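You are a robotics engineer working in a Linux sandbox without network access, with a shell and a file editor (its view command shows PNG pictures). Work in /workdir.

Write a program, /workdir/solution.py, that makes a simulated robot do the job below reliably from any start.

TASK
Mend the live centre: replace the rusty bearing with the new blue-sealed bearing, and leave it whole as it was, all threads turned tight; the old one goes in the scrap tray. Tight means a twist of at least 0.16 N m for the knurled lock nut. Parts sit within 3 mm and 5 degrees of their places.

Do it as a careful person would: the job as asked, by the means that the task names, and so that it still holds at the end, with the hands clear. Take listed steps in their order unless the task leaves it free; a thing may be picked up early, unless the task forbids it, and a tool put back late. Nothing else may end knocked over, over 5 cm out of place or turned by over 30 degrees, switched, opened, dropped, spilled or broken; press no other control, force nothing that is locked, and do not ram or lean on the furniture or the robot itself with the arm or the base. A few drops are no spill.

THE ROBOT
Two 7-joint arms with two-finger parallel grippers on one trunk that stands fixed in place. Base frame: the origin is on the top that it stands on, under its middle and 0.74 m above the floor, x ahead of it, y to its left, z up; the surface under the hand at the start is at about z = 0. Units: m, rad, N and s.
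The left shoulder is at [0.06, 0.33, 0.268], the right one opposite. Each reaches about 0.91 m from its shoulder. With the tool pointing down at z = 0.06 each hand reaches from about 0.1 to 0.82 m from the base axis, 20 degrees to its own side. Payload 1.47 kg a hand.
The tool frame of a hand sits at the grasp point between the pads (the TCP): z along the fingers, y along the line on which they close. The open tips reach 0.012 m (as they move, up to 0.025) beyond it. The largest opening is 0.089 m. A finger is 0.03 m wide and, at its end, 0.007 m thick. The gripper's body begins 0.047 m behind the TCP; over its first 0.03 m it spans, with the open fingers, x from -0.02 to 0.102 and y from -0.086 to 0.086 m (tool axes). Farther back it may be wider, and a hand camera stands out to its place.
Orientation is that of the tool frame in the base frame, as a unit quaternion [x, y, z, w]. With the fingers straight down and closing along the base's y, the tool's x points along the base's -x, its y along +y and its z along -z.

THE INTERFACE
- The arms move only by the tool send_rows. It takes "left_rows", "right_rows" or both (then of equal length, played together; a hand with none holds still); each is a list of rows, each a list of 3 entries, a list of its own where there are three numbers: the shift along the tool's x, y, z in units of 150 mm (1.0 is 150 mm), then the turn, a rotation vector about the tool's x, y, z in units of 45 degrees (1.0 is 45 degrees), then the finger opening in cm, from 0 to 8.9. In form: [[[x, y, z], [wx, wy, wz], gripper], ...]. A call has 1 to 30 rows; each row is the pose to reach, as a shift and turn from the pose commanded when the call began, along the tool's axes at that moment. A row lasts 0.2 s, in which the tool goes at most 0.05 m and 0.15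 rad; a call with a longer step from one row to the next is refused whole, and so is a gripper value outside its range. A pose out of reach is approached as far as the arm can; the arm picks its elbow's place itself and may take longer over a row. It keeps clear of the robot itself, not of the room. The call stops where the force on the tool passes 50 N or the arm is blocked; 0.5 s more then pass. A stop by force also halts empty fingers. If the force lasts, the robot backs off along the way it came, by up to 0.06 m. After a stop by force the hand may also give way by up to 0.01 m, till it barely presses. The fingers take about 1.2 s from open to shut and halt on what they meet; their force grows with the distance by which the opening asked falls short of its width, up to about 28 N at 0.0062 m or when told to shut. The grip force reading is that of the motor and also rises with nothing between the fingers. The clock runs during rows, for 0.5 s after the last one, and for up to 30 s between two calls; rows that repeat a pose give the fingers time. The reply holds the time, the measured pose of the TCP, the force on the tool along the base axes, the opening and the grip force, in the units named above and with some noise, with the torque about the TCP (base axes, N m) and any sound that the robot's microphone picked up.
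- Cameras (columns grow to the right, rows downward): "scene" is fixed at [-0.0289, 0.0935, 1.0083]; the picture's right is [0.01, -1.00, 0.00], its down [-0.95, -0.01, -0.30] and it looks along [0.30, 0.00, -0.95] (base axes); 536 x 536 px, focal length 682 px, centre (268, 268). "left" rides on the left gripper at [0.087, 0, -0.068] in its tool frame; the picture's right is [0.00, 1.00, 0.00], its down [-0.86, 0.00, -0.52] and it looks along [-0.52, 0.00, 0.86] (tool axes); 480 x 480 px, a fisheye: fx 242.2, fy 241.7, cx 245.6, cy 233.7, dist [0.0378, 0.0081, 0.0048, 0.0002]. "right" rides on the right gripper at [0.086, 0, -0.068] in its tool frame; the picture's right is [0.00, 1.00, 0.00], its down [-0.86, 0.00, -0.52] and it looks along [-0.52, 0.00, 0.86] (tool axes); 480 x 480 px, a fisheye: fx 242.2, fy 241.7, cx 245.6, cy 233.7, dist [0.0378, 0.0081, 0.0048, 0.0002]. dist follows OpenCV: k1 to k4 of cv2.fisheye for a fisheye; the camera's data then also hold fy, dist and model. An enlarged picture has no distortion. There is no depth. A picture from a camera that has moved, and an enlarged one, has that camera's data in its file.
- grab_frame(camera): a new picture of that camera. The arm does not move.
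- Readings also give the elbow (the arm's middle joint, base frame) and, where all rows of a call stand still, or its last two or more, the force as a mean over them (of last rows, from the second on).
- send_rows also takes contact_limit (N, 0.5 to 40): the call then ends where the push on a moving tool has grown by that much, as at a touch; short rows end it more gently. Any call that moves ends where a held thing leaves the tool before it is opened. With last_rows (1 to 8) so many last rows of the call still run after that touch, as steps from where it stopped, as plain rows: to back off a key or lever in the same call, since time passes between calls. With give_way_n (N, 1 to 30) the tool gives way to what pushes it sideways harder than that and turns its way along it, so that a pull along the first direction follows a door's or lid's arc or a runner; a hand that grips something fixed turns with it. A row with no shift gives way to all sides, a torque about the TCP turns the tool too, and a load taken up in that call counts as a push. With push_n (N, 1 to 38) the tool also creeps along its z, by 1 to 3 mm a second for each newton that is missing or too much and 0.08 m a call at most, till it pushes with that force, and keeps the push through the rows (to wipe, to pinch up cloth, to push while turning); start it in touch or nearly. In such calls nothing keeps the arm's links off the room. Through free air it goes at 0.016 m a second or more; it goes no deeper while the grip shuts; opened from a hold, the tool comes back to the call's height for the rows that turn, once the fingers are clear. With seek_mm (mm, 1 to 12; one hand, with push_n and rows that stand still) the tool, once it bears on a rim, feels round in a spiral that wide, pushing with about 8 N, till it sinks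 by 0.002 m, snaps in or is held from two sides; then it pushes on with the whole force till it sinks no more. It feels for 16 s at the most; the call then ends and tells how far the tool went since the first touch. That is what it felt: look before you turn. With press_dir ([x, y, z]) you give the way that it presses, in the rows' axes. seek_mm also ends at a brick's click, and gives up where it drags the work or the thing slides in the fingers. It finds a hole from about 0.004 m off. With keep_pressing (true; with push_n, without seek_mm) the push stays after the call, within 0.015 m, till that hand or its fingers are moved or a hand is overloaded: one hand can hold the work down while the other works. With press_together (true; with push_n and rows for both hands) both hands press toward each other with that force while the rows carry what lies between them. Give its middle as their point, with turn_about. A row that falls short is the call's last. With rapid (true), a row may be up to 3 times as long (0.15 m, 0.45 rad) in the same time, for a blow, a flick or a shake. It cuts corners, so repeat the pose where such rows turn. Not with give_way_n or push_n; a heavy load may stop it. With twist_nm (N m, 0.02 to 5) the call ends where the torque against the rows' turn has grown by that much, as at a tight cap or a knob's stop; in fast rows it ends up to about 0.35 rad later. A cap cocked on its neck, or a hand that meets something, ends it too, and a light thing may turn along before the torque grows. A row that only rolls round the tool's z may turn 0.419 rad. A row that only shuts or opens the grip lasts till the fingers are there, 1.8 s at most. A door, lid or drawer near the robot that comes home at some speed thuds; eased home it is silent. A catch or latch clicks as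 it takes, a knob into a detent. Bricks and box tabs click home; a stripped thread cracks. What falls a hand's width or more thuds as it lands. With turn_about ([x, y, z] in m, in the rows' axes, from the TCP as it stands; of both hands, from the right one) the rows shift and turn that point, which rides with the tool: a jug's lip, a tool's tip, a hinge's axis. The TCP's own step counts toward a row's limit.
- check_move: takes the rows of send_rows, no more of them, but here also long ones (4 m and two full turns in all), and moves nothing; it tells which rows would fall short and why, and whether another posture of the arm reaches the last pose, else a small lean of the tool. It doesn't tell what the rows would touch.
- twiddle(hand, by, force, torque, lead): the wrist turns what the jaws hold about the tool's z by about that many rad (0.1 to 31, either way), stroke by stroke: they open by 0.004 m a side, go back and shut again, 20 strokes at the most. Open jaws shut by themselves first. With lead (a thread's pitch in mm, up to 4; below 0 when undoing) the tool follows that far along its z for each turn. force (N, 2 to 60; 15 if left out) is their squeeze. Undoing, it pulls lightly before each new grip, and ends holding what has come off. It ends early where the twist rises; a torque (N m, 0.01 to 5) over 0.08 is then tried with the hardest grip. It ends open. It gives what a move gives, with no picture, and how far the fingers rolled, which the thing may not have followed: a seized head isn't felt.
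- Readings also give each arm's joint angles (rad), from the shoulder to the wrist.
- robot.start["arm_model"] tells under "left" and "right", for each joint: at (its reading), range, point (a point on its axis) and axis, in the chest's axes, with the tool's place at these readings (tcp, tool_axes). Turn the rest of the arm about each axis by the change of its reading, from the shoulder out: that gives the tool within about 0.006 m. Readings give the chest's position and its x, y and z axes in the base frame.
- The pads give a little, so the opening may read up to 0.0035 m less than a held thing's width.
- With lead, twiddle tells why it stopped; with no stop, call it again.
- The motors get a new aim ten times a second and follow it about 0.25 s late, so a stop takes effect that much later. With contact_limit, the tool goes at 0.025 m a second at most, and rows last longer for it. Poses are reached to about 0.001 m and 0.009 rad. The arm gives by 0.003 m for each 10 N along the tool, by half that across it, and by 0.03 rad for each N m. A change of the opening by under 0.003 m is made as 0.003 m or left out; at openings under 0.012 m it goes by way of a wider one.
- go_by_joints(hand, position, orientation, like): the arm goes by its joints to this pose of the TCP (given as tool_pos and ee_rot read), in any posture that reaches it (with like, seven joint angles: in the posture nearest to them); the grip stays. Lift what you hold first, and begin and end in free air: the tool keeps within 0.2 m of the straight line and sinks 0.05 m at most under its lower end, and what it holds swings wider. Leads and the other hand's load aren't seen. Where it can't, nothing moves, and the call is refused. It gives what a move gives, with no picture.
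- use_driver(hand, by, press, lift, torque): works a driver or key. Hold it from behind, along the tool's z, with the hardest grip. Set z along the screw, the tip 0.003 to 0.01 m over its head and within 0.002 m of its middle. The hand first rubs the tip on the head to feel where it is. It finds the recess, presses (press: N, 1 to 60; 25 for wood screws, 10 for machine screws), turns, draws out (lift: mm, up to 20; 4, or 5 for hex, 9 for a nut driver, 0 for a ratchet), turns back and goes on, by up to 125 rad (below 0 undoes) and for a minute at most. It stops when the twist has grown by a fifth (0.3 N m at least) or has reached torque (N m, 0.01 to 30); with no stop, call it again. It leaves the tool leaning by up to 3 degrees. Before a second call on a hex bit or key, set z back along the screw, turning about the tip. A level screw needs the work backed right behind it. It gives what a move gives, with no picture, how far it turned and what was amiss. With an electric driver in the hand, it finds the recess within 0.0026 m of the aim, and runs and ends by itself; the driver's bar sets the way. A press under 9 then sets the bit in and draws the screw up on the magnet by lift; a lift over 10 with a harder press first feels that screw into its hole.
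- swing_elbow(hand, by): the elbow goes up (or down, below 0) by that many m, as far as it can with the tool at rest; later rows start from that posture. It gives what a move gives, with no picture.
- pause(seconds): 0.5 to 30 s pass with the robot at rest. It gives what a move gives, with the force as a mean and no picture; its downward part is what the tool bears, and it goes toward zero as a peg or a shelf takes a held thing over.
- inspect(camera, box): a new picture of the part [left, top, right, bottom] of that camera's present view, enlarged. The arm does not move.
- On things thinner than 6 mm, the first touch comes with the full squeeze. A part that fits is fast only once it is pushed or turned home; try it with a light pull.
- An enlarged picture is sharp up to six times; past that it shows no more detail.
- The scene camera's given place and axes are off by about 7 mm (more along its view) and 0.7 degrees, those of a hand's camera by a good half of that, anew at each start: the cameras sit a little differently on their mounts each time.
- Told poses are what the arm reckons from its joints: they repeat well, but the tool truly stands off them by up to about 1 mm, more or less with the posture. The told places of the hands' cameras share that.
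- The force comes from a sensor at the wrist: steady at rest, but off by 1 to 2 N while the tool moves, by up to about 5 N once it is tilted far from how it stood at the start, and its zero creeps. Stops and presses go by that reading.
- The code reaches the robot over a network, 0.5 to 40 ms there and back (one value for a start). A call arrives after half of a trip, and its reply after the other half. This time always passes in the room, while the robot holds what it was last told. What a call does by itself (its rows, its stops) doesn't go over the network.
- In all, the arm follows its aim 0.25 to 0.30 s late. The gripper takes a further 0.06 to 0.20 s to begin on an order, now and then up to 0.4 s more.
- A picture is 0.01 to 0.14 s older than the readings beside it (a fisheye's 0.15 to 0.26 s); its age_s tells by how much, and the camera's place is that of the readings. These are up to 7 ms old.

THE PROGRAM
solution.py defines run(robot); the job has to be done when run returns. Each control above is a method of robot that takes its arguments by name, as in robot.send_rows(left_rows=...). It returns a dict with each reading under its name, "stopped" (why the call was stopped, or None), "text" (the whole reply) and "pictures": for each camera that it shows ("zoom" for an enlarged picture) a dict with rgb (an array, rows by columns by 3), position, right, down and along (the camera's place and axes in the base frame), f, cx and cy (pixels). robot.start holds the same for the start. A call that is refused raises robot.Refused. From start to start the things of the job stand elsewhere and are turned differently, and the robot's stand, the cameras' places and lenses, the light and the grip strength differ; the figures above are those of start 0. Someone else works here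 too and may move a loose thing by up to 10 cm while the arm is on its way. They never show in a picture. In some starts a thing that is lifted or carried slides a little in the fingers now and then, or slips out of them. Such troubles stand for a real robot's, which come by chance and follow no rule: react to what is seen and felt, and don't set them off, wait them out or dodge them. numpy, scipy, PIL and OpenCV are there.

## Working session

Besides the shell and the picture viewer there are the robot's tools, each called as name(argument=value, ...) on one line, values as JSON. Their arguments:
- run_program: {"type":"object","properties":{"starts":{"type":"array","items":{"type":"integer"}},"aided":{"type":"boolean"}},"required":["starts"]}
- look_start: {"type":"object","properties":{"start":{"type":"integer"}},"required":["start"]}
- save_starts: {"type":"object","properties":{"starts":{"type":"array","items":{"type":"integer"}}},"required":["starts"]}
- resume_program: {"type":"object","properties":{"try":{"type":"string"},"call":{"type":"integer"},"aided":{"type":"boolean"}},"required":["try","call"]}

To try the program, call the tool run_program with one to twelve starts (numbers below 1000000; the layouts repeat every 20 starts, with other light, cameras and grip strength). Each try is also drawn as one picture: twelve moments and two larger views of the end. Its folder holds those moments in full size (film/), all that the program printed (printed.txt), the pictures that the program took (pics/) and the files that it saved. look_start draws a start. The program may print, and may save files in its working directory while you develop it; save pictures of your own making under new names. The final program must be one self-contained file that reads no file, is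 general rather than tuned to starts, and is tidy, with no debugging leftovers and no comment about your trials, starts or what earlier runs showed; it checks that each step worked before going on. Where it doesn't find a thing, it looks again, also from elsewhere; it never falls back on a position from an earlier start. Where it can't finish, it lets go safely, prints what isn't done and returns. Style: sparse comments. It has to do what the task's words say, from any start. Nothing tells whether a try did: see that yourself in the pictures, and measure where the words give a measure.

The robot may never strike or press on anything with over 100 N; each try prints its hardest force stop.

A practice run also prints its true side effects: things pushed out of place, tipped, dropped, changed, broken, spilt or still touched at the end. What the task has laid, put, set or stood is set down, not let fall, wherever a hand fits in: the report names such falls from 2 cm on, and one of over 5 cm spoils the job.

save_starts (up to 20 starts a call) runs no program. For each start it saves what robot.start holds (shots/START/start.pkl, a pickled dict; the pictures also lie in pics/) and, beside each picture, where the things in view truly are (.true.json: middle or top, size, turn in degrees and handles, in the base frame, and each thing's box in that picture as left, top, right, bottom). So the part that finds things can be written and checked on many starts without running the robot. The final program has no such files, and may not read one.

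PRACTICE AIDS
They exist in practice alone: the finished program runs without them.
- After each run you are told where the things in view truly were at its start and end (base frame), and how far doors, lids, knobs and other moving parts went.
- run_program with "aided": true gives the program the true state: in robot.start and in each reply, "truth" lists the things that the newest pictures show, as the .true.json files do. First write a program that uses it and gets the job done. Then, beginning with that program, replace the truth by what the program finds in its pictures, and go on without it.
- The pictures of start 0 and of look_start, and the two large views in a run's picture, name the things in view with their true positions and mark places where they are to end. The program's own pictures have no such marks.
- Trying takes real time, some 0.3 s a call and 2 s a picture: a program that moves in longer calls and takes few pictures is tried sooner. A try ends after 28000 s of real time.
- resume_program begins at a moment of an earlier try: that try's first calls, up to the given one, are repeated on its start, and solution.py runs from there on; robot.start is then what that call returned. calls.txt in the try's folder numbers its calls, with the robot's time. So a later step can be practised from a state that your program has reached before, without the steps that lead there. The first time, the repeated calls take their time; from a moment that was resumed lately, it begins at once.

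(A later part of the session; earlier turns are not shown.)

View /workdir/runs/031_start174/film.png

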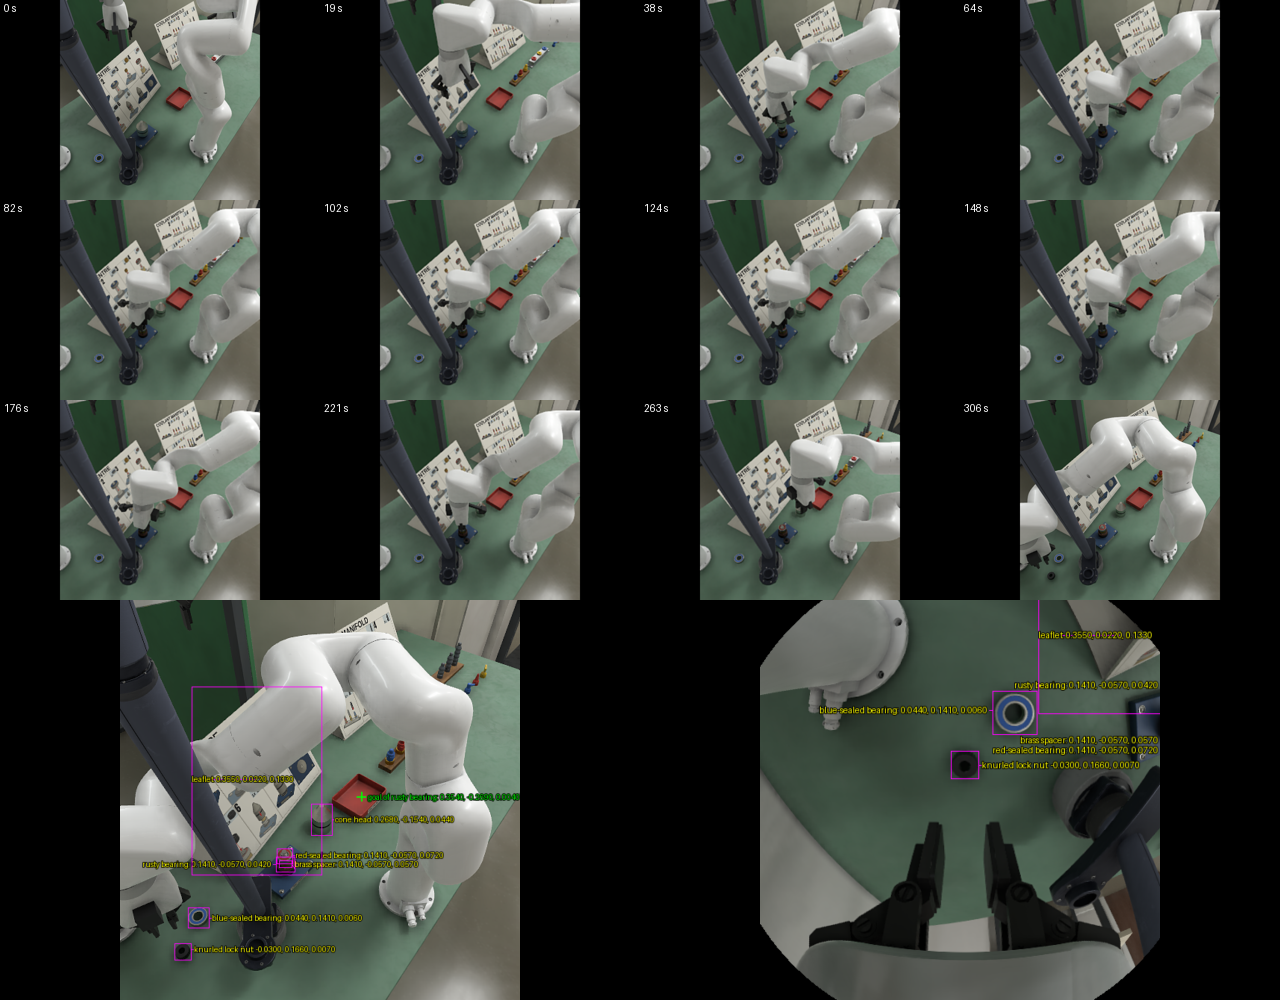

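```bash
cd /workdir && grep "hover" runs/031_start174/log.txt | head -8 | cut -c1-200; python3 dev/t22.py 031_start174 166 "
part=j.nut
spots, extra = j.free_spots(part)
S, flat = np.repeat(spots, len(YAWS), 0), np.tile(YAWS @ DOWN, (len(spots), 1, 1))
opening = 2 * part.radius + 0.024
a = j.pilot.turning_cost(S + part.hold * UP, flat, QUARTER, opening)
b = j.pilot.approach_cost(S + part.hold * UP, flat, HOVER, opening)
t=(a+b).reshape(len(extra),-1); k=t.argmin(1)
for i in range(len(spots)): print(spots[i],'%.1f %.1f'%(extra[i],t[i].min()), blame(arm.posture(S[i*16]+(part.hold+HOVER)*UP,flat[k[i]]),opening), '||', blame(arm.posture(S[i*16]+(part.hold)*UP,flat[k[i]]),opening))
j.park(j.nut)" 4 2>&1| cut -c1-260
```

```text
   hover left [0.4124 0.1406 0.48  ] strain 0.00 q [ 0.466 -0.14   0.024  1.457  0.002  1.822  0.887]
   hover right [ 0.1419 -0.0565  0.162 ] strain 3.38 q [ 1.274 -0.574  0.005  2.758  0.002  0.96  -2.255]
   hover right [ 0.2688 -0.1539  0.162 ] strain 0.00 q [ 0.717 -0.63  -0.017  2.793 -0.009  0.977 -2.044]
   hover right [ 0.1419 -0.0565  0.1395] strain 3.03 q [ 1.218 -0.529  0.066  2.798  0.042  0.874  2.822]
   hover right [ 0.1416 -0.0565  0.1505] strain 2.53 q [ 1.218 -0.553  0.061  2.779  0.04   0.915  2.812]
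   hover right [ 0.1416 -0.0565  0.1395] strain 2.96 q [ 1.222 -0.531  0.063  2.8    0.038  0.873  2.822]
   hover right [ 0.1416 -0.0565  0.1505] strain 2.53 q [ 1.22  -0.552  0.061  2.779  0.038  0.916  2.82 ]
   hover right [ 0.0914 -0.0671  0.1535] strain 1.33 q [ 1.417 -0.649  0.037  2.829  0.024  0.965  1.824]
at [ 0.1019 -0.072   0.1535] [ 1.403 -0.67   0.009  2.841  0.003  0.969  1.41 ] lock nut [('plate', array([ 0.1416, -0.0565,  0.    ])), ('scrap tray', array([ 0.3506, -0.2677,  0.    ])), ('spindle', array([ 0.1416, -0.0565,  0.    ])), ('cone head', array([ 
walls [(array([-0.7079,  0.7063,  0.    ]), np.float64(0.4046054798606086)), (array([ 0.7079, -0.7063, -0.    ]), np.float64(1.4051608898223202)), (array([ 0.7063,  0.7079, -0.    ]), np.float64(0.510205159968732))]
[0.109  0.1914 0.    ] 2.5 155.0 other:s14:-3 other:s15:-25 other:s16:-27 cells:s7:-9 cells:s10:5 cells:s13:-36 cells:s14:-13 effort 0.0 || other:s16:-10 cells:s13:6 cells:s14:8 cells:s15:-19 cells:s16:-13 cells:s17:-39 effort 0.0
[-0.0567  0.0957  0.    ] 2.6 105.8 solid1:s17:-25 effort 0.0 || solid1:s17:-49 solid1:s18:2 effort 0.0
[-0.1062 -0.0891  0.    ] 2.8 28.5 cells:s9:3 cells:s10:-5 effort 0.3 || solid2:s6:9 solid2:s7:5 cells:s17:-9 effort 0.3
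[-0.136 -0.093  0.   ] 2.8 72.2 solid1:s12:5 cells:s9:8 cells:s10:-7 cells:s13:-20 cells:s14:-1 effort 0.0 || solid1:s12:10 solid2:s12:2 cells:s13:4 cells:s14:8 cells:s15:-5 cells:s16:-3 cells:s17:-27 effort 0.0
[-0.1171  0.0507  0.    ] 2.8 186.6 solid1:s13:6 solid1:s14:9 solid1:s15:-4 solid1:s16:-12 solid1:s17:-63 effort 0.0 || solid1:s16:4 solid1:s17:-53 solid1:s18:10 solid2:s7:-2 solid2:s10:5 solid2:s13:-10 effort 0.0
[-0.136  -0.0199  0.    ] 2.8 63.7 solid1:s11:5 solid1:s12:3 solid1:s14:9 solid1:s15:-8 solid1:s16:-22 solid1:s17:2 solid2:s0:9 effort 0.0 || solid1:s16:4 solid1:s17:8 solid2:s7:7 solid2:s9:6 solid2:s10:-14 solid2:s11:-10 solid2:s12:-2 effort 0.0
[-0.0805  0.114   0.    ] 2.8 108.7 solid1:s17:-29 effort 0.0 || solid1:s17:-40 solid1:s18:-22 effort 0.0
[0.1051 0.2211 0.    ] 2.8 235.2 other:s10:7 other:s11:7 other:s12:6 other:s14:-28 other:s15:-54 other:s16:-56 other:s17:0 solid3:s12:7 solid4:s9:3 solid4:s10:-8 solid4:s11:-4 solid4:s12:-13 solid4:s14:6 solid4:s15:7 cells:s7:5 cells:s13:-9 effort 0.0 || other
[-0.1062 -0.0238  0.    ] 2.9 156.9 solid1:s9:4 solid1:s10:-11 solid1:s11:-0 solid1:s14:-16 solid1:s15:-31 solid1:s16:-41 solid2:s0:3 effort 0.0 || solid1:s10:10 solid1:s15:-7 solid1:s16:-21 solid1:s17:9 solid2:s6:8 solid2:s7:-15 solid2:s9:-5 solid2:s10:-22 so
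[-0.0765 -0.0852  0.    ] 3.0 13.9 solid1:s9:8 solid1:s10:5 effort 0.0 || solid2:s9:5 solid2:s10:2 solid2:s11:3 solid2:s12:-0 cells:s17:7 effort 0.0
[-0.1043  0.1323  0.    ] 3.1 120.6 solid1:s17:-20 solid1:s18:-13 effort 0.0 || solid1:s17:-19 solid1:s18:-46 effort 0.0
[-0.1657 -0.016   0.    ] 3.1 27.3 solid1:s12:10 solid1:s16:4 solid1:s17:1 cells:s9:9 cells:s10:8 effort 0.0 || solid2:s6:6 solid2:s7:-2 solid2:s11:-5 solid2:s12:2 cells:s17:2 effort 0.0
[-0.1657 -0.0969  0.    ] 3.1 255.6 cells:s7:-4 cells:s8:6 cells:s9:-16 cells:s10:-30 cells:s13:-52 cells:s14:-24 effort 0.0 || solid2:s12:6 cells:s10:-3 cells:s13:-18 cells:s14:-15 cells:s15:-28 cells:s16:-26 cells:s17:-44 effort 0.0
[-0.1448  0.0622  0.    ] 3.1 115.7 solid1:s17:-63 effort 0.0 || solid1:s17:-35 solid1:s18:-7 solid2:s10:3 solid2:s13:5 effort 0.0
[-0.0471  0.1895  0.    ] 3.1 13.5 other:s15:8 other:s16:7 solid1:s18:9 effort 0.0 || solid1:s18:-11 effort 0.0
[0.023  0.2299 0.    ] 3.8 240.2 other:s7:3 other:s13:1 other:s14:-36 other:s15:-63 other:s16:-64 other:s17:-8 solid3:s7:3 solid3:s13:8 solid4:s6:-4 solid4:s7:-17 solid4:s13:-12 solid4:s14:-5 solid4:s15:-2 effort 0.0 || other:s15:-3 other:s16:-43 solid3:s7:3 s
[ 0.0215 -0.1062  0.    ] 4.6 9.8  effort 0.0 || solid6:s18:-7 effort 0.8
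[-0.0062 -0.1177  0.    ] 4.7 11.8  effort 0.0 || solid6:s18:-9 effort 1.1
[0.0804 0.0914 0.    ] 4.9 53.3 cells:s9:-9 cells:s10:-25 cells:s13:7 cells:s14:-3 effort 0.0 || solid2:s7:8 cells:s9:5 cells:s10:6 cells:s14:1 cells:s15:-11 cells:s16:-4 effort 0.0
[ 0.0623 -0.1173  0.    ] 5.0 416.8  effort 0.0 || solid6:s17:7 solid6:s18:-10 effort 202.0
[-0.0339 -0.1292  0.    ] 5.0 13.2  effort 0.0 || solid6:s18:-9 cells:s17:6 effort 1.2
[-0.0616 -0.1407  0.    ] 5.2 29.7 cells:s9:-0 cells:s10:-10 effort 0.1 || solid6:s18:-8 cells:s17:-14 effort 1.0
[-0.0893 -0.1521  0.    ] 5.2 111.9 cells:s9:0 cells:s10:-15 cells:s13:-28 cells:s14:-10 effort 0.0 || solid6:s18:-5 cells:s13:-4 cells:s14:1 cells:s15:-13 cells:s16:-11 cells:s17:-34 effort 0.5
[-0.0288  0.1657  0.    ] 5.5 4.6  effort 0.0 || solid1:s18:-2 effort 0.0
[-0.0893  0.0392  0.    ] 5.5 262.0 solid1:s8:9 solid1:s9:-5 solid1:s10:-16 solid1:s13:-8 solid1:s14:-17 solid1:s15:-26 solid1:s16:-27 solid1:s17:-39 solid2:s0:8 effort 0.0 || solid0:s2:9 solid0:s8:1 solid1:s9:7 solid1:s10:-3 solid1:s14:3 solid1:s15:-12 solid1
[ 0.0385 -0.1356  0.    ] 5.5 640.5  effort 0.1 || solid5:s17:10 solid6:s17:-10 solid6:s18:-13 effort 204.0
[ 0.0492 -0.0947  0.    ] 5.5 10.6  effort 0.0 || solid6:s18:-3 effort 0.4
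[-0.1171 -0.1636  0.    ] 5.6 407.3 cells:s5:7 cells:s6:-11 cells:s7:-30 cells:s8:7 cells:s9:-9 cells:s10:-30 cells:s13:-68 cells:s14:-36 effort 0.0 || solid6:s18:1 cells:s7:-2 cells:s10:-2 cells:s13:-30 cells:s14:-26 cells:s15:-40 cells:s16:-37 cells:s17:-53 
[ 0.0808 -0.1358  0.    ] 5.7 641.1  effort 0.1 || solid5:s17:10 solid6:s17:-11 solid6:s18:-13 effort 204.0
[0.1129 0.1617 0.    ] 6.3 245.4 other:s15:5 other:s16:3 solid4:s12:1 cells:s7:-2 cells:s9:-10 cells:s10:-32 cells:s13:-22 cells:s14:-32 effort 0.0 || cells:s9:7 cells:s10:4 cells:s13:-12 cells:s14:5 cells:s15:-38 cells:s16:-33 cells:s17:-45 effort 0.0
[ 0.0147 -0.1539  0.    ] 6.3 676.9  effort 0.4 || solid5:s17:-4 solid6:s17:-24 solid6:s18:-17 effort 206.2
[ 0.0625 -0.1596  0.    ] 6.5 721.6  effort 0.8 || solid5:s17:-15 solid6:s17:-36 solid6:s18:-22 effort 208.4
[ 0.1586 -0.1853  0.    ] 6.9 702.6  effort 0.7 || spindle:s12:6 solid5:s17:-11 solid6:s17:-31 solid6:s18:-19 effort 207.5
[ 0.1247 -0.1853  0.    ] 7.0 787.4 solid6:s17:10 effort 1.3 || solid5:s17:-27 solid6:s17:-48 solid6:s18:-29 effort 211.4
[-0.0091 -0.1721  0.    ] 7.0 712.9  effort 0.7 || solid5:s17:-13 solid6:s17:-34 solid6:s18:-21 effort 208.0
[ 0.0919 -0.1766  0.    ] 7.0 798.9 solid6:s12:-5 solid6:s17:9 effort 1.4 || solid5:s17:-29 solid6:s17:-49 solid6:s18:-31 effort 211.8
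[ 0.2603 -0.3429  0.    ] 7.1 631.2  effort 0.0 || solid6:s17:-5 solid6:s18:-12 effort 203.3
[ 0.1625 -0.2151  0.    ] 7.4 818.9 solid6:s12:5 solid6:s17:9 solid6:s18:8 effort 1.5 || solid5:s17:-31 solid6:s17:-52 solid6:s18:-33 effort 212.7
[ 0.1034 -0.1488  0.    ] 7.5 663.5  effort 0.3 || solid5:s17:1 solid6:s17:-20 solid6:s18:-16 effort 205.4
[-0.0329 -0.1904  0.    ] 7.5 742.8 cells:s9:6 cells:s10:-7 cells:s13:-8 cells:s14:3 effort 0.9 || solid5:s17:-18 solid6:s17:-38 solid6:s18:-23 cells:s15:-1 cells:s16:1 effort 209.0
>> park lock nut t=277 #166
16.90 (2.1 0.0 14.7) [-0.0288  0.1657  0.0275] pitch 0.00 [1.75 0.21 0.   2.04 0.   0.89 1.36] | solid1:s18:-2 effort 0.0
16.90 (2.1 0.0 14.7) [-0.0288  0.1657  0.0275] pitch 0.00 [1.75 0.21 0.   2.04 0.   0.89 2.14] | solid1:s18:-2 effort 0.0
16.90 (2.1 0.0 14.7) [-0.0288  0.1657  0.0275] pitch 0.00 [1.75 0.21 0.   2.04 0.   0.89 1.75] | solid1:s18:-2 effort 0.0
16.92 (2.1 0.0 14.7) [-0.0288  0.1657  0.0275] pitch 0.00 [1.75 0.21 0.   2.04 0.   0.89 2.53] | solid1:s18:-2 effort 0.0
0 max 28.77 mean 10.85 17 cells:s11:-2 cells:s12:-40 effort 0.0
0.17 max 29.29 mean 3.64 47 cells:s11:5 cells:s12:-42 effort 0.0
0.2 max 4.45 mean 1.22 47 cells:s12:-9 effort 0.0
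0.25 max 15.99 mean 2.48 59 other:s11:1 other:s12:-26 effort 0.0
0.33 max 31.76 mean 6.24 70 other:s7:2 other:s11:-9 other:s12:-39 other:s15:8 other:s16:8 effort 0.0
0.42 max 70.77 mean 13.75 74 other:s7:-8 other:s11:-24 other:s12:-56 other:s14:-1 other:s15:-4 other:s16:-4 effort 0.0
```

View /workdir/runs/031_start174/room.png

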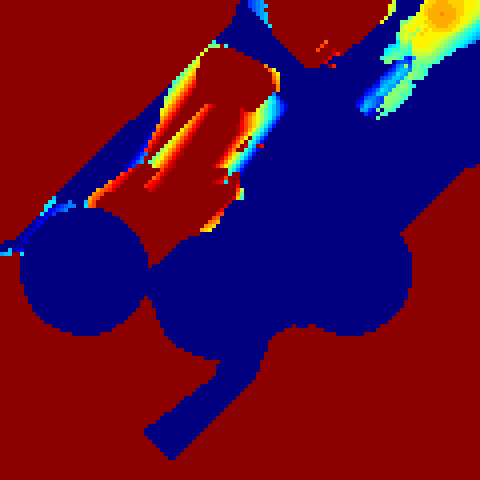

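```bash
cd /workdir && cat runs/*/log.txt runs/*/printed.txt | grep "CHECK" | sed 's/[0-9]\.[0-9]*/N/g; s/-N/N/g' | sort | uniq -c | sort -rn | cut -c1-330 | head -40; cat runs/*/log.txt | grep -c REFUSED;  cat runs/*/log.txt | grep REFUSED | sort | uniq -c
```

```text
     56       CHECK right hand would fall short: row 1, 2, 3, 4, 5, 6 (row 1: the arm would meet the other arm; short by N m and N rad; no clear posture reaches the last pose from here; it does with the tool turned by [N, N, N] rad about the base axes)
     21       CHECK right hand would fall short: row 3, 4, 5, 6 (row 3: the arm would meet the other arm; short by N m and N rad; no clear posture reaches the last pose from here; it does with the tool turned by [N, N, N] rad about the base axes)
     20       CHECK right hand would fall short: row 6 (row 6: the arm would meet the other arm; short by N m and N rad; no clear posture reaches the last pose from here; it does with the tool turned by [N, N, N] rad about the base axes)
     18       CHECK right hand would fall short: row 2, 3, 4, 5, 6 (row 2: the arm would meet the other arm; short by N m and N rad; no clear posture reaches the last pose from here; it does with the tool turned by [N, N, N] rad about the base axes)
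      5       CHECK right hand would fall short: row 1 (row 1: the arm would meet the robot's body; short by N m and N rad; no clear posture reaches the last pose from here; it does with the tool turned by [N, N, N] rad about the base axes)
      4       CHECK right hand would fall short: row 1 (row 1: the arm would meet the robot's body; short by N m and N rad; another posture of the arm reaches the last pose)
      3       CHECK right hand would fall short: row 2, 3, 4, 5, 6 (row 2: the arm would meet the robot's body; short by N m and N rad; another posture of the arm reaches the last pose)
      2       CHECK right hand would fall short: row 6 (row 6: the arm would meet the other arm; short by N m and N rad; no clear posture reaches the last pose from here)
      2       CHECK right hand would fall short: row 3, 4, 5, 6 (row 3: the arm would meet the robot's body; short by N m and N rad; no clear posture reaches the last pose from here; it does with the tool turned by [N, N, N] rad about the base axes)
      2       CHECK right hand would fall short: row 3, 4, 5, 6 (row 3: the arm would meet the robot's body; short by N m and N rad; another posture of the arm reaches the last pose)
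      2       CHECK right hand would fall short: row 2, 3, 4, 5, 6 (row 2: the arm would meet the other arm; short by N m and N rad; another posture of the arm reaches the last pose)
      2       CHECK right hand would fall short: row 2, 3, 4, 5 (row 2: the arm would meet the robot's body; short by N m and N rad; another posture of the arm reaches the last pose)
      1       CHECK right hand would fall short: row 5, 6 (row 5: the arm would meet the robot's body; short by N m and N rad; no clear posture reaches the last pose from here; it does with the tool turned by [N, N, N] rad about the base axes)
      1       CHECK right hand would fall short: row 5, 6 (row 5: the arm would meet the other arm; short by N m and N rad; no clear posture reaches the last pose from here; it does with the tool turned by [N, N, N] rad about the base axes)
      1       CHECK right hand would fall short: row 5, 6 (row 5: joint 2, 7 at its end (1 is at the shoulder); short by N m and N rad; another posture of the arm reaches the last pose)
      1       CHECK right hand would fall short: row 4, 5, 6 (row 4: the arm would meet the other arm; short by N m and N rad; no clear posture reaches the last pose from here; it does with the tool turned by [N, N, N] rad about the base axes)
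      1       CHECK right hand would fall short: row 4, 5, 6 (row 4: the arm would meet the other arm; short by N m and N rad; another posture of the arm reaches the last pose)
      1       CHECK right hand would fall short: row 3, 4, 5, 6 (row 3: the arm would meet the other arm; short by N m and N rad; another posture of the arm reaches the last pose)
      1       CHECK right hand would fall short: row 1, 2, 3, 4, 5, 6 (row 1: the arm would meet the robot's body; short by N m and N rad; no clear posture reaches the last pose from here; it does with the tool turned by [N, N, N] rad about the base axes)
      1       CHECK right hand would fall short: row 1, 2, 3, 4, 5, 6 (row 1: the arm would meet the robot's body; short by N m and N rad; another posture of the arm reaches the last pose)
      1       CHECK right hand would fall short: row 1, 2, 3, 4, 5, 6 (row 1: the arm would meet the other arm; short by N m and N rad; another posture of the arm reaches the last pose)
265
    265       REFUSED go_by_joints it found no way there; nothing moved
```

```bash
cd /workdir && cut -c1-250 runs/031_start138/log.txt | sed -n '/fall at 15 of 17/,$p' | grep -v "^      #" | head -50; cut -c1-200 runs/031_start138/log.txt | sed -n '/The hunt ends: blue/,/fall at 15 of 17/p' | head -40
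```

```text
The test lets the blue bearing fall at 15 of 17 [ 0.211 -0.057  0.17 ]
      SOUND heard: thud
Trying again: the blue bearing has slipped out.
>> recover blue bearing t=623 #453
   hover left [0.26   0.1598 0.1495] strain 0.00 q [ 0.7   -0.66   0.003  2.85   0.007  0.949 -0.874]
   felt blue bearing False -6.2 mm over its seat
>> hunt blue bearing t=636 #459
   search blue bearing 5 views 0.55 1.2s [('0.47', ([ 0.0413, -0.1066,  0.021 ]), ([-0.38,  0.92,  0.  ])), ('0.36', ([0.3033, 0.1254, 0.028 ]), ([1., 0., 0.])), ('0.35', ([0.2413, 0.0854, 0.0216]), ([0.  , 0.91, 0.41])), ('0.31', ([0.3013, 0.2054, 0
   search blue bearing 5 views 0.18 0.1s [('0.31', ([0.2286, 0.0954, 0.021 ]), ([0., 1., 0.])), ('0.22', ([0.2793, 0.0834, 0.021 ]), ([-0.71,  0.71,  0.  ]))]
   search blue bearing 2 views 0.021840329667841555 0.1s [('0.93', ([ 0.0435, -0.1059,  0.021 ]), ([-0.38,  0.92,  0.  ]))]
   search blue bearing 4 views 0.021840329667841555 0.1s [('0.45', ([ 0.0411, -0.1068,  0.021 ]), ([-0.38,  0.92,  0.  ]))]
   examine blue bearing False [ 0.0413 -0.1066  0.021 ]  
   search blue bearing 6 views 0.55 1.9s [('0.39', ([0.296 , 0.1238, 0.035 ]), ([-0.71,  0.71,  0.  ])), ('0.39', ([0.238 , 0.2158, 0.035 ]), ([-0.92,  0.38,  0.  ])), ('0.37', ([0.29  , 0.2098, 0.02  ]), ([0., 0., 1.])), ('0.31', ([0.23  , 0.0938, 0
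   search blue bearing 6 views 0.18 0.8s [('0.43', ([0.292 , 0.1198, 0.035 ]), ([-0.38,  0.92,  0.  ])), ('0.40', ([0.232 , 0.2118, 0.035 ]), ([0.92, 0.38, 0.  ])), ('0.34', ([0.292 , 0.2078, 0.035 ]), ([0.38, 0.92, 0.  ])), ('0.32', ([0.236 , 0.1092
   search blue bearing 5 views 0.021840329667841555 0.4s [('0.26', ([0.2971, 0.1258, 0.035 ]), ([-0.71,  0.71,  0.  ])), ('0.22', ([0.2761, 0.101 , 0.035 ]), ([-0.71,  0.71,  0.  ]))]
   examine blue bearing False [0.292  0.1198 0.035 ]  
   search blue bearing 5 views 0.021840329667841555 0.5s [('0.28', ([0.2382, 0.2169, 0.035 ]), ([1., 0., 0.])), ('0.21', ([0.2146, 0.1922, 0.021 ]), ([-0.92,  0.38,  0.  ]))]
   examine blue bearing False [0.232  0.2118 0.035 ]  
   search blue bearing 6 views 0.021840329667841555 0.5s [('0.30', ([0.2981, 0.215 , 0.035 ]), ([1., 0., 0.])), ('0.22', ([0.3079, 0.1887, 0.021 ]), ([-0.92,  0.38,  0.  ])), ('0.22', ([0.2717, 0.2279, 0.0224]), ([0.71, 0.71, 0.  ]))]
   examine blue bearing False [0.29   0.2098 0.02  ]  
   search blue bearing 6 views 0.021840329667841555 0.3s [('0.23', ([0.2447, 0.0906, 0.006 ]), ([0., 0., 1.]))]
   examine blue bearing False [0.2413 0.0854 0.0216]  
   search blue bearing 6 views 0.021840329667841555 0.6s [('0.29', ([0.2911, 0.2107, 0.02  ]), ([0., 0., 1.])), ('0.22', ([0.3085, 0.1886, 0.021 ]), ([-0.92,  0.38,  0.  ]))]
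   examine blue bearing False [0.292  0.2078 0.035 ]  
   search blue bearing 6 views 0.021840329667841555 0.5s [('0.22', ([0.249 , 0.0967, 0.0248]), ([1., 0., 0.])), ('0.21', ([0.2162, 0.1242, 0.0238]), ([0.92, 0.38, 0.  ])), ('0.20', ([0.2258, 0.0891, 0.006 ]), ([0., 0., 1.]))]
   examine blue bearing False [0.236  0.1092 0.035 ]  
   search blue bearing 6 views 0.021840329667841555 0.4s [('0.24', ([0.2293, 0.1126, 0.035 ]), ([0., 1., 0.])), ('0.20', ([0.2491, 0.0937, 0.021 ]), ([1., 0., 0.]))]
   examine blue bearing False [0.2286 0.0954 0.021 ]  
   search blue bearing 5 views 0.55 1.2s [('0.32', ([0.2212, 0.1242, 0.035 ]), ([1., 0., 0.])), ('0.30', ([0.3092, 0.1584, 0.021 ]), ([1., 0., 0.])), ('0.30', ([0.2212, 0.143 , 0.035 ]), ([1., 0., 0.])), ('0.28', ([0.3012, 0.201 , 0.035 ]), ([0.92, 0
   search blue bearing 5 views 0.18 0.1s []
   search blue bearing 5 views 0.021840329667841555 0.4s [('0.21', ([0.2081, 0.1309, 0.006 ]), ([0., 0., 1.])), ('0.20', ([0.2294, 0.1069, 0.035 ]), ([0.38, 0.92, 0.  ]))]
   examine blue bearing False [0.2212 0.1242 0.035 ]  
   search blue bearing 5 views 0.021840329667841555 0.5s [('0.24', ([0.2985, 0.1378, 0.035 ]), ([-0.38,  0.92,  0.  ])), ('0.21', ([0.306, 0.176, 0.023]), ([0., 1., 0.]))]
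   examine blue bearing False [0.3092 0.1584 0.021 ]  
   search blue bearing 3 views 0.55 0.8s [('0.28', ([0.2108, 0.1314, 0.021 ]), ([1., 0., 0.])), ('0.28', ([0.2948, 0.107 , 0.035 ]), ([-0.38,  0.92,  0.  ])), ('0.28', ([0.2988, 0.141 , 0.035 ]), ([1., 0., 0.])), ('0.27', ([0.2348, 0.201 , 0.0356]), 
   search blue bearing 3 views 0.18 0.3s []
   search blue bearing 5 views 0.55 1.0s [('0.36', ([0.2508, 0.1066, 0.035 ]), ([0.38, 0.92, 0.  ])), ('0.35', ([0.2908, 0.1026, 0.035 ]), ([0., 1., 0.])), ('0.31', ([0.2238, 0.1986, 0.035 ]), ([1., 0., 0.])), ('0.30', ([0.2473, 0.2306, 0.021 ]), ([1
   search blue bearing 5 views 0.18 0.1s []
   search blue bearing 6 views 0.021840329667841555 0.5s [('0.22', ([0.271 , 0.0963, 0.0268]), ([-0.71,  0.71,  0.  ])), ('0.22', ([0.2387, 0.0964, 0.0245]), ([0.71, 0.71, 0.  ]))]
   examine blue bearing False [0.2508 0.1066 0.035 ]  
   search blue bearing 5 views 0.021840329667841555 0.4s [('0.28', ([0.2899, 0.1145, 0.035 ]), ([0., 1., 0.])), ('0.21', ([0.2732, 0.0916, 0.021 ]), ([-0.71,  0.71,  0.  ]))]
   examine blue bearing False [0.2908 0.1026 0.035 ]  
   search blue bearing 5 views 0.021840329667841555 0.4s [('0.28', ([0.2328, 0.2107, 0.035 ]), ([-0.92,  0.38,  0.  ])), ('0.21', ([0.2121, 0.1796, 0.021 ]), ([-0.92,  0.38,  0.  ]))]
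   examine blue bearing False [0.2238 0.1986 0.035 ]  
   search blue bearing 6 views 0.021840329667841555 0.3s [('0.32', ([0.2307, 0.2088, 0.035 ]), ([-0.92,  0.38,  0.  ])), ('0.25', ([0.2627, 0.223 , 0.0268]), ([-0.92,  0.38,  0.  ]))]
   examine blue bearing False [0.2473 0.2306 0.021 ]  
   search blue bearing 5 views 0.021840329667841555 0.4s [('0.21', ([0.2145, 0.1353, 0.0222]), ([0.71, 0.71, 0.  ]))]
   examine blue bearing False [0.2212 0.143  0.035 ]  
   search blue bearing 5 views 0.021840329667841555 0.3s [('0.23', ([0.2082, 0.1325, 0.006 ]), ([0., 0., 1.])), ('0.21', ([0.2314, 0.1114, 0.035 ]), ([0.71, 0.71, 0.  ]))]
   examine blue bearing False [0.2108 0.1314 0.021 ]  
The hunt ends: blue bearing at [0.249 0.364 0.021] tilt 90 true ([0.25, 0.364, 0.021], 90)
>> fit_on blue bearing t=602 #443
>> pick_up blue bearing t=602 #443
      #444 604.3 send1 p=[0.2124, 0.2992, 0.2196] yaw=-120 tilt=0.2 F=[0.3, 0.4, -0.1] Tz=-0.020 w=0.0596  
      #445 607.1 go_b p=[0.2939, 0.3455, 0.1385] yaw=-23 tilt=23.0 F=[-0.3, 1.5, 0.2] Tz=0.070 w=0.0596  
   hover left [0.2933 0.3453 0.1394] strain 0.00 q [ 0.049 -0.367  0.007  2.653 -0.134  1.241 -0.271]
      #447 608.1 send2 p=[0.2723, 0.3538, 0.0851] yaw=-23 tilt=23.0 F=[-0.4, 1.2, -0.2] Tz=0.060 w=0.0596  
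      #448 612.3 send18 p=[0.2531, 0.3626, 0.036] yaw=-23 tilt=23.0 F=[-0.2, 1.5, -0.1] Tz=0.080 w=0.0596 {'contact_limit': 5} 
      #449 613.9 send2 p=[0.2532, 0.3626, 0.0362] yaw=-23 tilt=23.0 F=[-0.2, 1.3, 0.1] Tz=0.070 w=0.0416  
      #450 616.1 send8 p=[0.2931, 0.3452, 0.1396] yaw=-23 tilt=23.0 F=[-0.1, 1.5, -1.1] Tz=0.060 w=0.0416  
>> put_by blue bearing t=616 #450
>> park blue bearing t=616 #450
      #451 617.5 go_b p=[0.2933, 0.3456, 0.1694] yaw=-23 tilt=23.0 F=[0.0, 0.9, -1.0] Tz=0.040 w=0.0416  
The test lets the blue bearing fall at 15 of 17 [ 0.211 -0.057  0.17 ]
```

View /workdir/runs/031_start138/film.png

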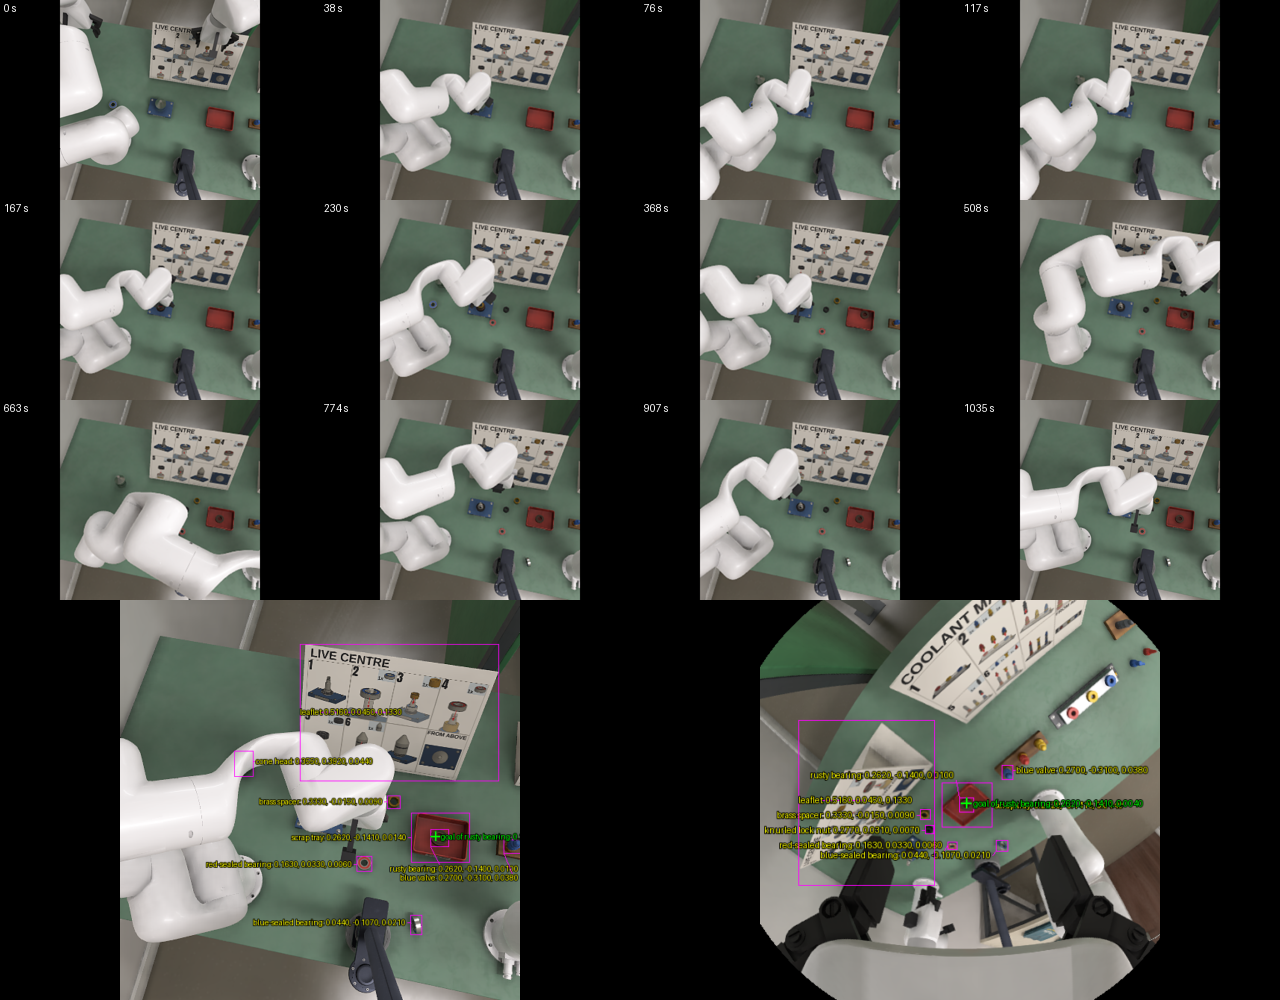

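```bash
cd /workdir; ls dev runs; cat dev/p1.py
```

```text
dev:
build.sh
clean.py
col.py
dbg.py
ed.py
kin0.py
kin1.py
lay.py
lib0.py
load.py
mk.py
mont.py
o.png
o1.png
p1.py
p1_v1.py
p1_v2.py
p1_v3.py
p2.py
p2_v1.py
p2_v2.py
p2_v3.py
p3.py
p3_old.py
p3_v1.py
p3_v2.py
p3_v3.py
p4.py
p4_old.py
p4_v1.py
p4_v2.py
p4_v3.py
room8.png
scratch_005.py
seed.sh
t1.py
t10.py
t11.py
t12.py
t13.py
t14.py
t15.py
t16.py
t17.py
t18.py
t19.py
t2.py
t20.py
t21.py
t22.py
t23.py
t24.py
t25.py
t3.py
t4.py
t5.py
t6.py
t7.py
t8.py
t9.py
trunk.py
trunk2.py
wall.py
x0.py
x1.py
x2.py
x3.py
x4.py
x5.py
x6.py
x7.py

runs:
002_start3
003_start3
004_start3
005_start12
005_start7
006_start7
007_start0
007_start7
008_start0
008_start14
008_start5
008_start8
009_start5
010_start14
011_start14
012_start0
012_start5
012_start7
012_start8
013_start8
014_start8
015_start0
015_start1
015_start14
015_start18
015_start4
015_start5
016_start8
017_start8
018_start21
018_start22
018_start25
018_start28
018_start34
018_start38
019_start38
020_start28
020_start34
020_start38
020_start43
020_start44
020_start46
020_start47
020_start52
021_start34
022_start34
023_start61
023_start64
023_start65
023_start67
023_start68
023_start74
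024_start81
024_start84
024_start85
024_start87
024_start88
024_start90
024_start94
024_start98
026_start101
026_start102
026_start104
026_start105
026_start106
026_start107
026_start109
026_start110
026_start118
026_start154
027_start81
028_start81
029_start34
030_start34
031_start121
031_start123
031_start125
031_start127
031_start128
031_start132
031_start138
031_start174
"""Mend the live centre: strip the spindle, swap the rusty bearing for the blue one and build it up again."""
import time
from contextlib import suppress
from dataclasses import dataclass, replace

import cv2
import numpy as np
from scipy.ndimage import distance_transform_edt, map_coordinates, maximum_filter
from scipy.optimize import least_squares
from scipy.spatial.transform import Rotation

UP = np.array([0.0, 0.0, 1.0])
DOWN = np.diag([-1.0, 1.0, -1.0])


def unit(v):
    return v / (np.linalg.norm(v, axis=-1, keepdims=True) + 1e-12)


def dot(a, b):
    return (a * b).sum(-1)


def turn(vector):
    return Rotation.from_rotvec(np.reshape(vector, (-1, 3))).as_matrix().reshape(*np.shape(vector), 3)


def rz(angle):
    return turn(np.multiply.outer(angle, UP))


def ry(angle):
    return turn(np.multiply.outer(angle, [0.0, 1.0, 0.0]))


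def ring(radius, z=0.0, count=12, span=np.pi):
    angles = (np.arange(count) + 0.5) / count * 2 * span - span
    return np.stack([radius * np.cos(angles), radius * np.sin(angles), np.full(count, z)], 1)


def lattice(*axes):
    return np.stack(np.meshgrid(*axes, indexing='ij'), -1)


# ---------------------------------------------------------------- seeing

# A colour is a measure of red, blue, lightness and local contrast, taken against the green bench, and the span over
# which it sets in.
COLOURS = {
    'bench': (lambda r, b, v, c: -np.hypot(r, b) + np.minimum(v + 1.5, 0), -0.15, -0.09),
    'open': (lambda r, b, v, c: cv2.erode(-np.hypot(r, b) + np.minimum(v + 1.5, 0), np.ones((5, 5))), -0.16, -0.12),
    'blue': (lambda r, b, v, c: b - r, 0.1, 0.28),
    'not-blue': (lambda r, b, v, c: r - b, -0.4, -0.2),
    'red': (lambda r, b, v, c: r + np.minimum(b, 0), 0.35, 0.55),
    'not-red': (lambda r, b, v, c: -r, -0.65, -0.45),
    'brass': (lambda r, b, v, c: -b, 0.2, 0.45),
    'glare': (lambda r, b, v, c: v, 0.35, 0.5),
    'rust': (lambda r, b, v, c: -np.hypot(r - 0.44, b), -0.24, -0.15),
    'grey': (lambda r, b, v, c: r + b, 0.08, 0.22),
    'steel': (lambda r, b, v, c: -np.hypot(r - 0.22, b - 0.14) + np.minimum(v + 0.6, 0), -0.2, -0.13),
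    'dark': (lambda r, b, v, c: -v, 0.5, 0.85),
    'black': (lambda r, b, v, c: -v - 4 * np.maximum(np.maximum(abs(r - b), r) - 0.28, 0), 0.5, 0.8),
    'line': (lambda r, b, v, c: -c, 0.04, 0.16),
}


class View:
    """A picture, with its camera's place corrected by a shift and a turn in the axes of the tool that carries it."""

    def __init__(self, picture, tool=(np.full(3, 9.0), np.eye(3)), mount=np.zeros(6), bench=None):
        logs = np.log(cv2.GaussianBlur(picture['rgb'].astype(np.float32), (0, 0), 0.7) + 8)
        tint = np.dstack([logs[..., 0] - logs[..., 1], logs[..., 2] - logs[..., 1], logs[..., 1]])
        if bench is None:
            green = (tint[..., 0] < -0.08) & (tint[..., 0] + tint[..., 1] < -0.2) & (tint[..., 1] < -0.03)
            green &= tint[..., 2] > 3.5
            bench = np.median(tint[green], 0) if green.sum() > 300 else np.array([-0.17, -0.17, 4.9])
        self.picture, self.tool, self.bench = picture, tool, bench
        self.tint = [*np.moveaxis(tint - bench, -1, 0), tint[..., 2] - cv2.GaussianBlur(tint[..., 2], (0, 0), 4)]
        self.layers = {}
        self.remount(mount)

    def remount(self, mount):
        told = np.array([self.picture[k] for k in ('right', 'down', 'along')]).T
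        self.eye = np.array(self.picture['position']) + self.tool[1] @ mount[:3]
        self.axes = turn(self.tool[1] @ mount[3:]) @ told

    def project(self, points):
        x, y, z = np.moveaxis((points - self.eye) @ self.axes, -1, 0)
        lens = self.picture
        if lens.get('model') == 'fisheye':
            off = np.hypot(x, y) + 1e-12
            angle = np.minimum(np.arctan2(off, z), 1.6)
            scale = angle * np.polyval([*lens['dist'][::-1], 1], angle ** 2) / off
        else:
            scale = 1 / np.maximum(z, 1e-4)
        return np.stack([lens['cx'] + lens['f'] * scale * x, lens['cy'] + lens.get('fy', lens['f']) * scale * y], -1)

    def behind_hand(self, points):
        eye, local = (self.eye - self.tool[0]) @ self.tool[1], (points - self.tool[0]) @ self.tool[1]
        crossing = eye + (local - eye) * (eye[0] - 0.015) / (eye[0] - local[..., :1] + 1e-9)
        return (local[..., 0] < 0.015) & (abs(crossing[..., 1]) < 0.08) & (abs(crossing[..., 2] + 0.04) < 0.066)

    def measure(self, colour, points):
        if colour not in self.layers:
            self.layers[colour] = COLOURS[colour][0](*self.tint)
        column, row = np.moveaxis(self.project(points) - 0.5, -1, 0)
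        return map_coordinates(self.layers[colour], [row, column], order=1, cval=np.nan)

    def shows(self, colours, points):
        """How surely, from 0 to 1, the points appear in one of the colours."""
        sure = 0.0
        for colour in colours.split():
            _, low, high = COLOURS[colour]
            sure = np.fmax(sure, (self.measure(colour, points) - low) / (high - low))
        return np.minimum(sure, 1)


def scan(view, thing, bases, frames):
    """For each pose, how well the thing's probe points and the ground round it show their colours."""
    bases, frames = thing.facing(bases, frames, view.eye)
    score = 1.0 * ~view.behind_hand(bases + thing.height * frames[:, :, 2])
    toppled = frames[:, 2, 2] < -0.25
    for probes, poses in ((thing.probes, ~toppled), (thing.toppled or thing.probes, toppled)):
        for colour, points in probes:
            keep = poses & (score > 0.15)
            score[keep] *= view.shows(colour, bases[keep, None] + points @ frames[keep].transpose(0, 2, 1)).mean(1)
    keep = score > 0.15
    score[keep] *= view.shows(thing.ground, thing.outskirts(bases[keep], frames[keep], view)).mean(1)
    return score * keep


def fit(model, start, spread, reaches):
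    """Moves a model's edges onto those in its views. Returns its parameters and the share of edges that match."""
    x, share = np.array(start, float), 0.0
    for reach in reaches:
        steps = np.linspace(-reach, reach, 41)
        marks = []
        for view, points, outward, along, colour, seen in model(x):
            across = unit(np.cross(unit(points - view.eye), along))
            across *= np.sign(dot(across, outward))[:, None]
            values = view.measure(colour, points[:, None] + steps[:, None] * across[:, None])
            falls = np.nan_to_num(values[:, :-4] - values[:, 4:])
            pick = np.argmax(falls * np.exp(-0.5 * (steps[2:-2] / reach) ** 2), 1)
            strength = falls[np.arange(len(pick)), pick] / (COLOURS[colour][2] - COLOURS[colour][1])
            rays = unit(points + steps[2:-2][pick, None] * across - view.eye) @ view.axes
            marks.append((rays, seen * np.clip(4 * strength - 0.2, 0, 1), seen & np.isfinite(values[:, 20])))

        def misses(x):
            return np.concatenate([dot(points - view.eye, unit(np.cross(rays @ view.axes.T, along)))
                                   for (view, points, _, along, _, _), (rays, _, _) in zip(model(x), marks)])

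        weights = np.concatenate([mark[1] for mark in marks])
        scale = reach / 6
        x = least_squares(lambda x: np.concatenate([misses(x) * weights / scale, (x - start) / spread]), x,
                          loss='cauchy', x_scale=spread, max_nfev=12).x
        share = (weights * (abs(misses(x)) < reach / 2)).sum() / max(sum(mark[2].sum() for mark in marks), 1)
    return x, share
```

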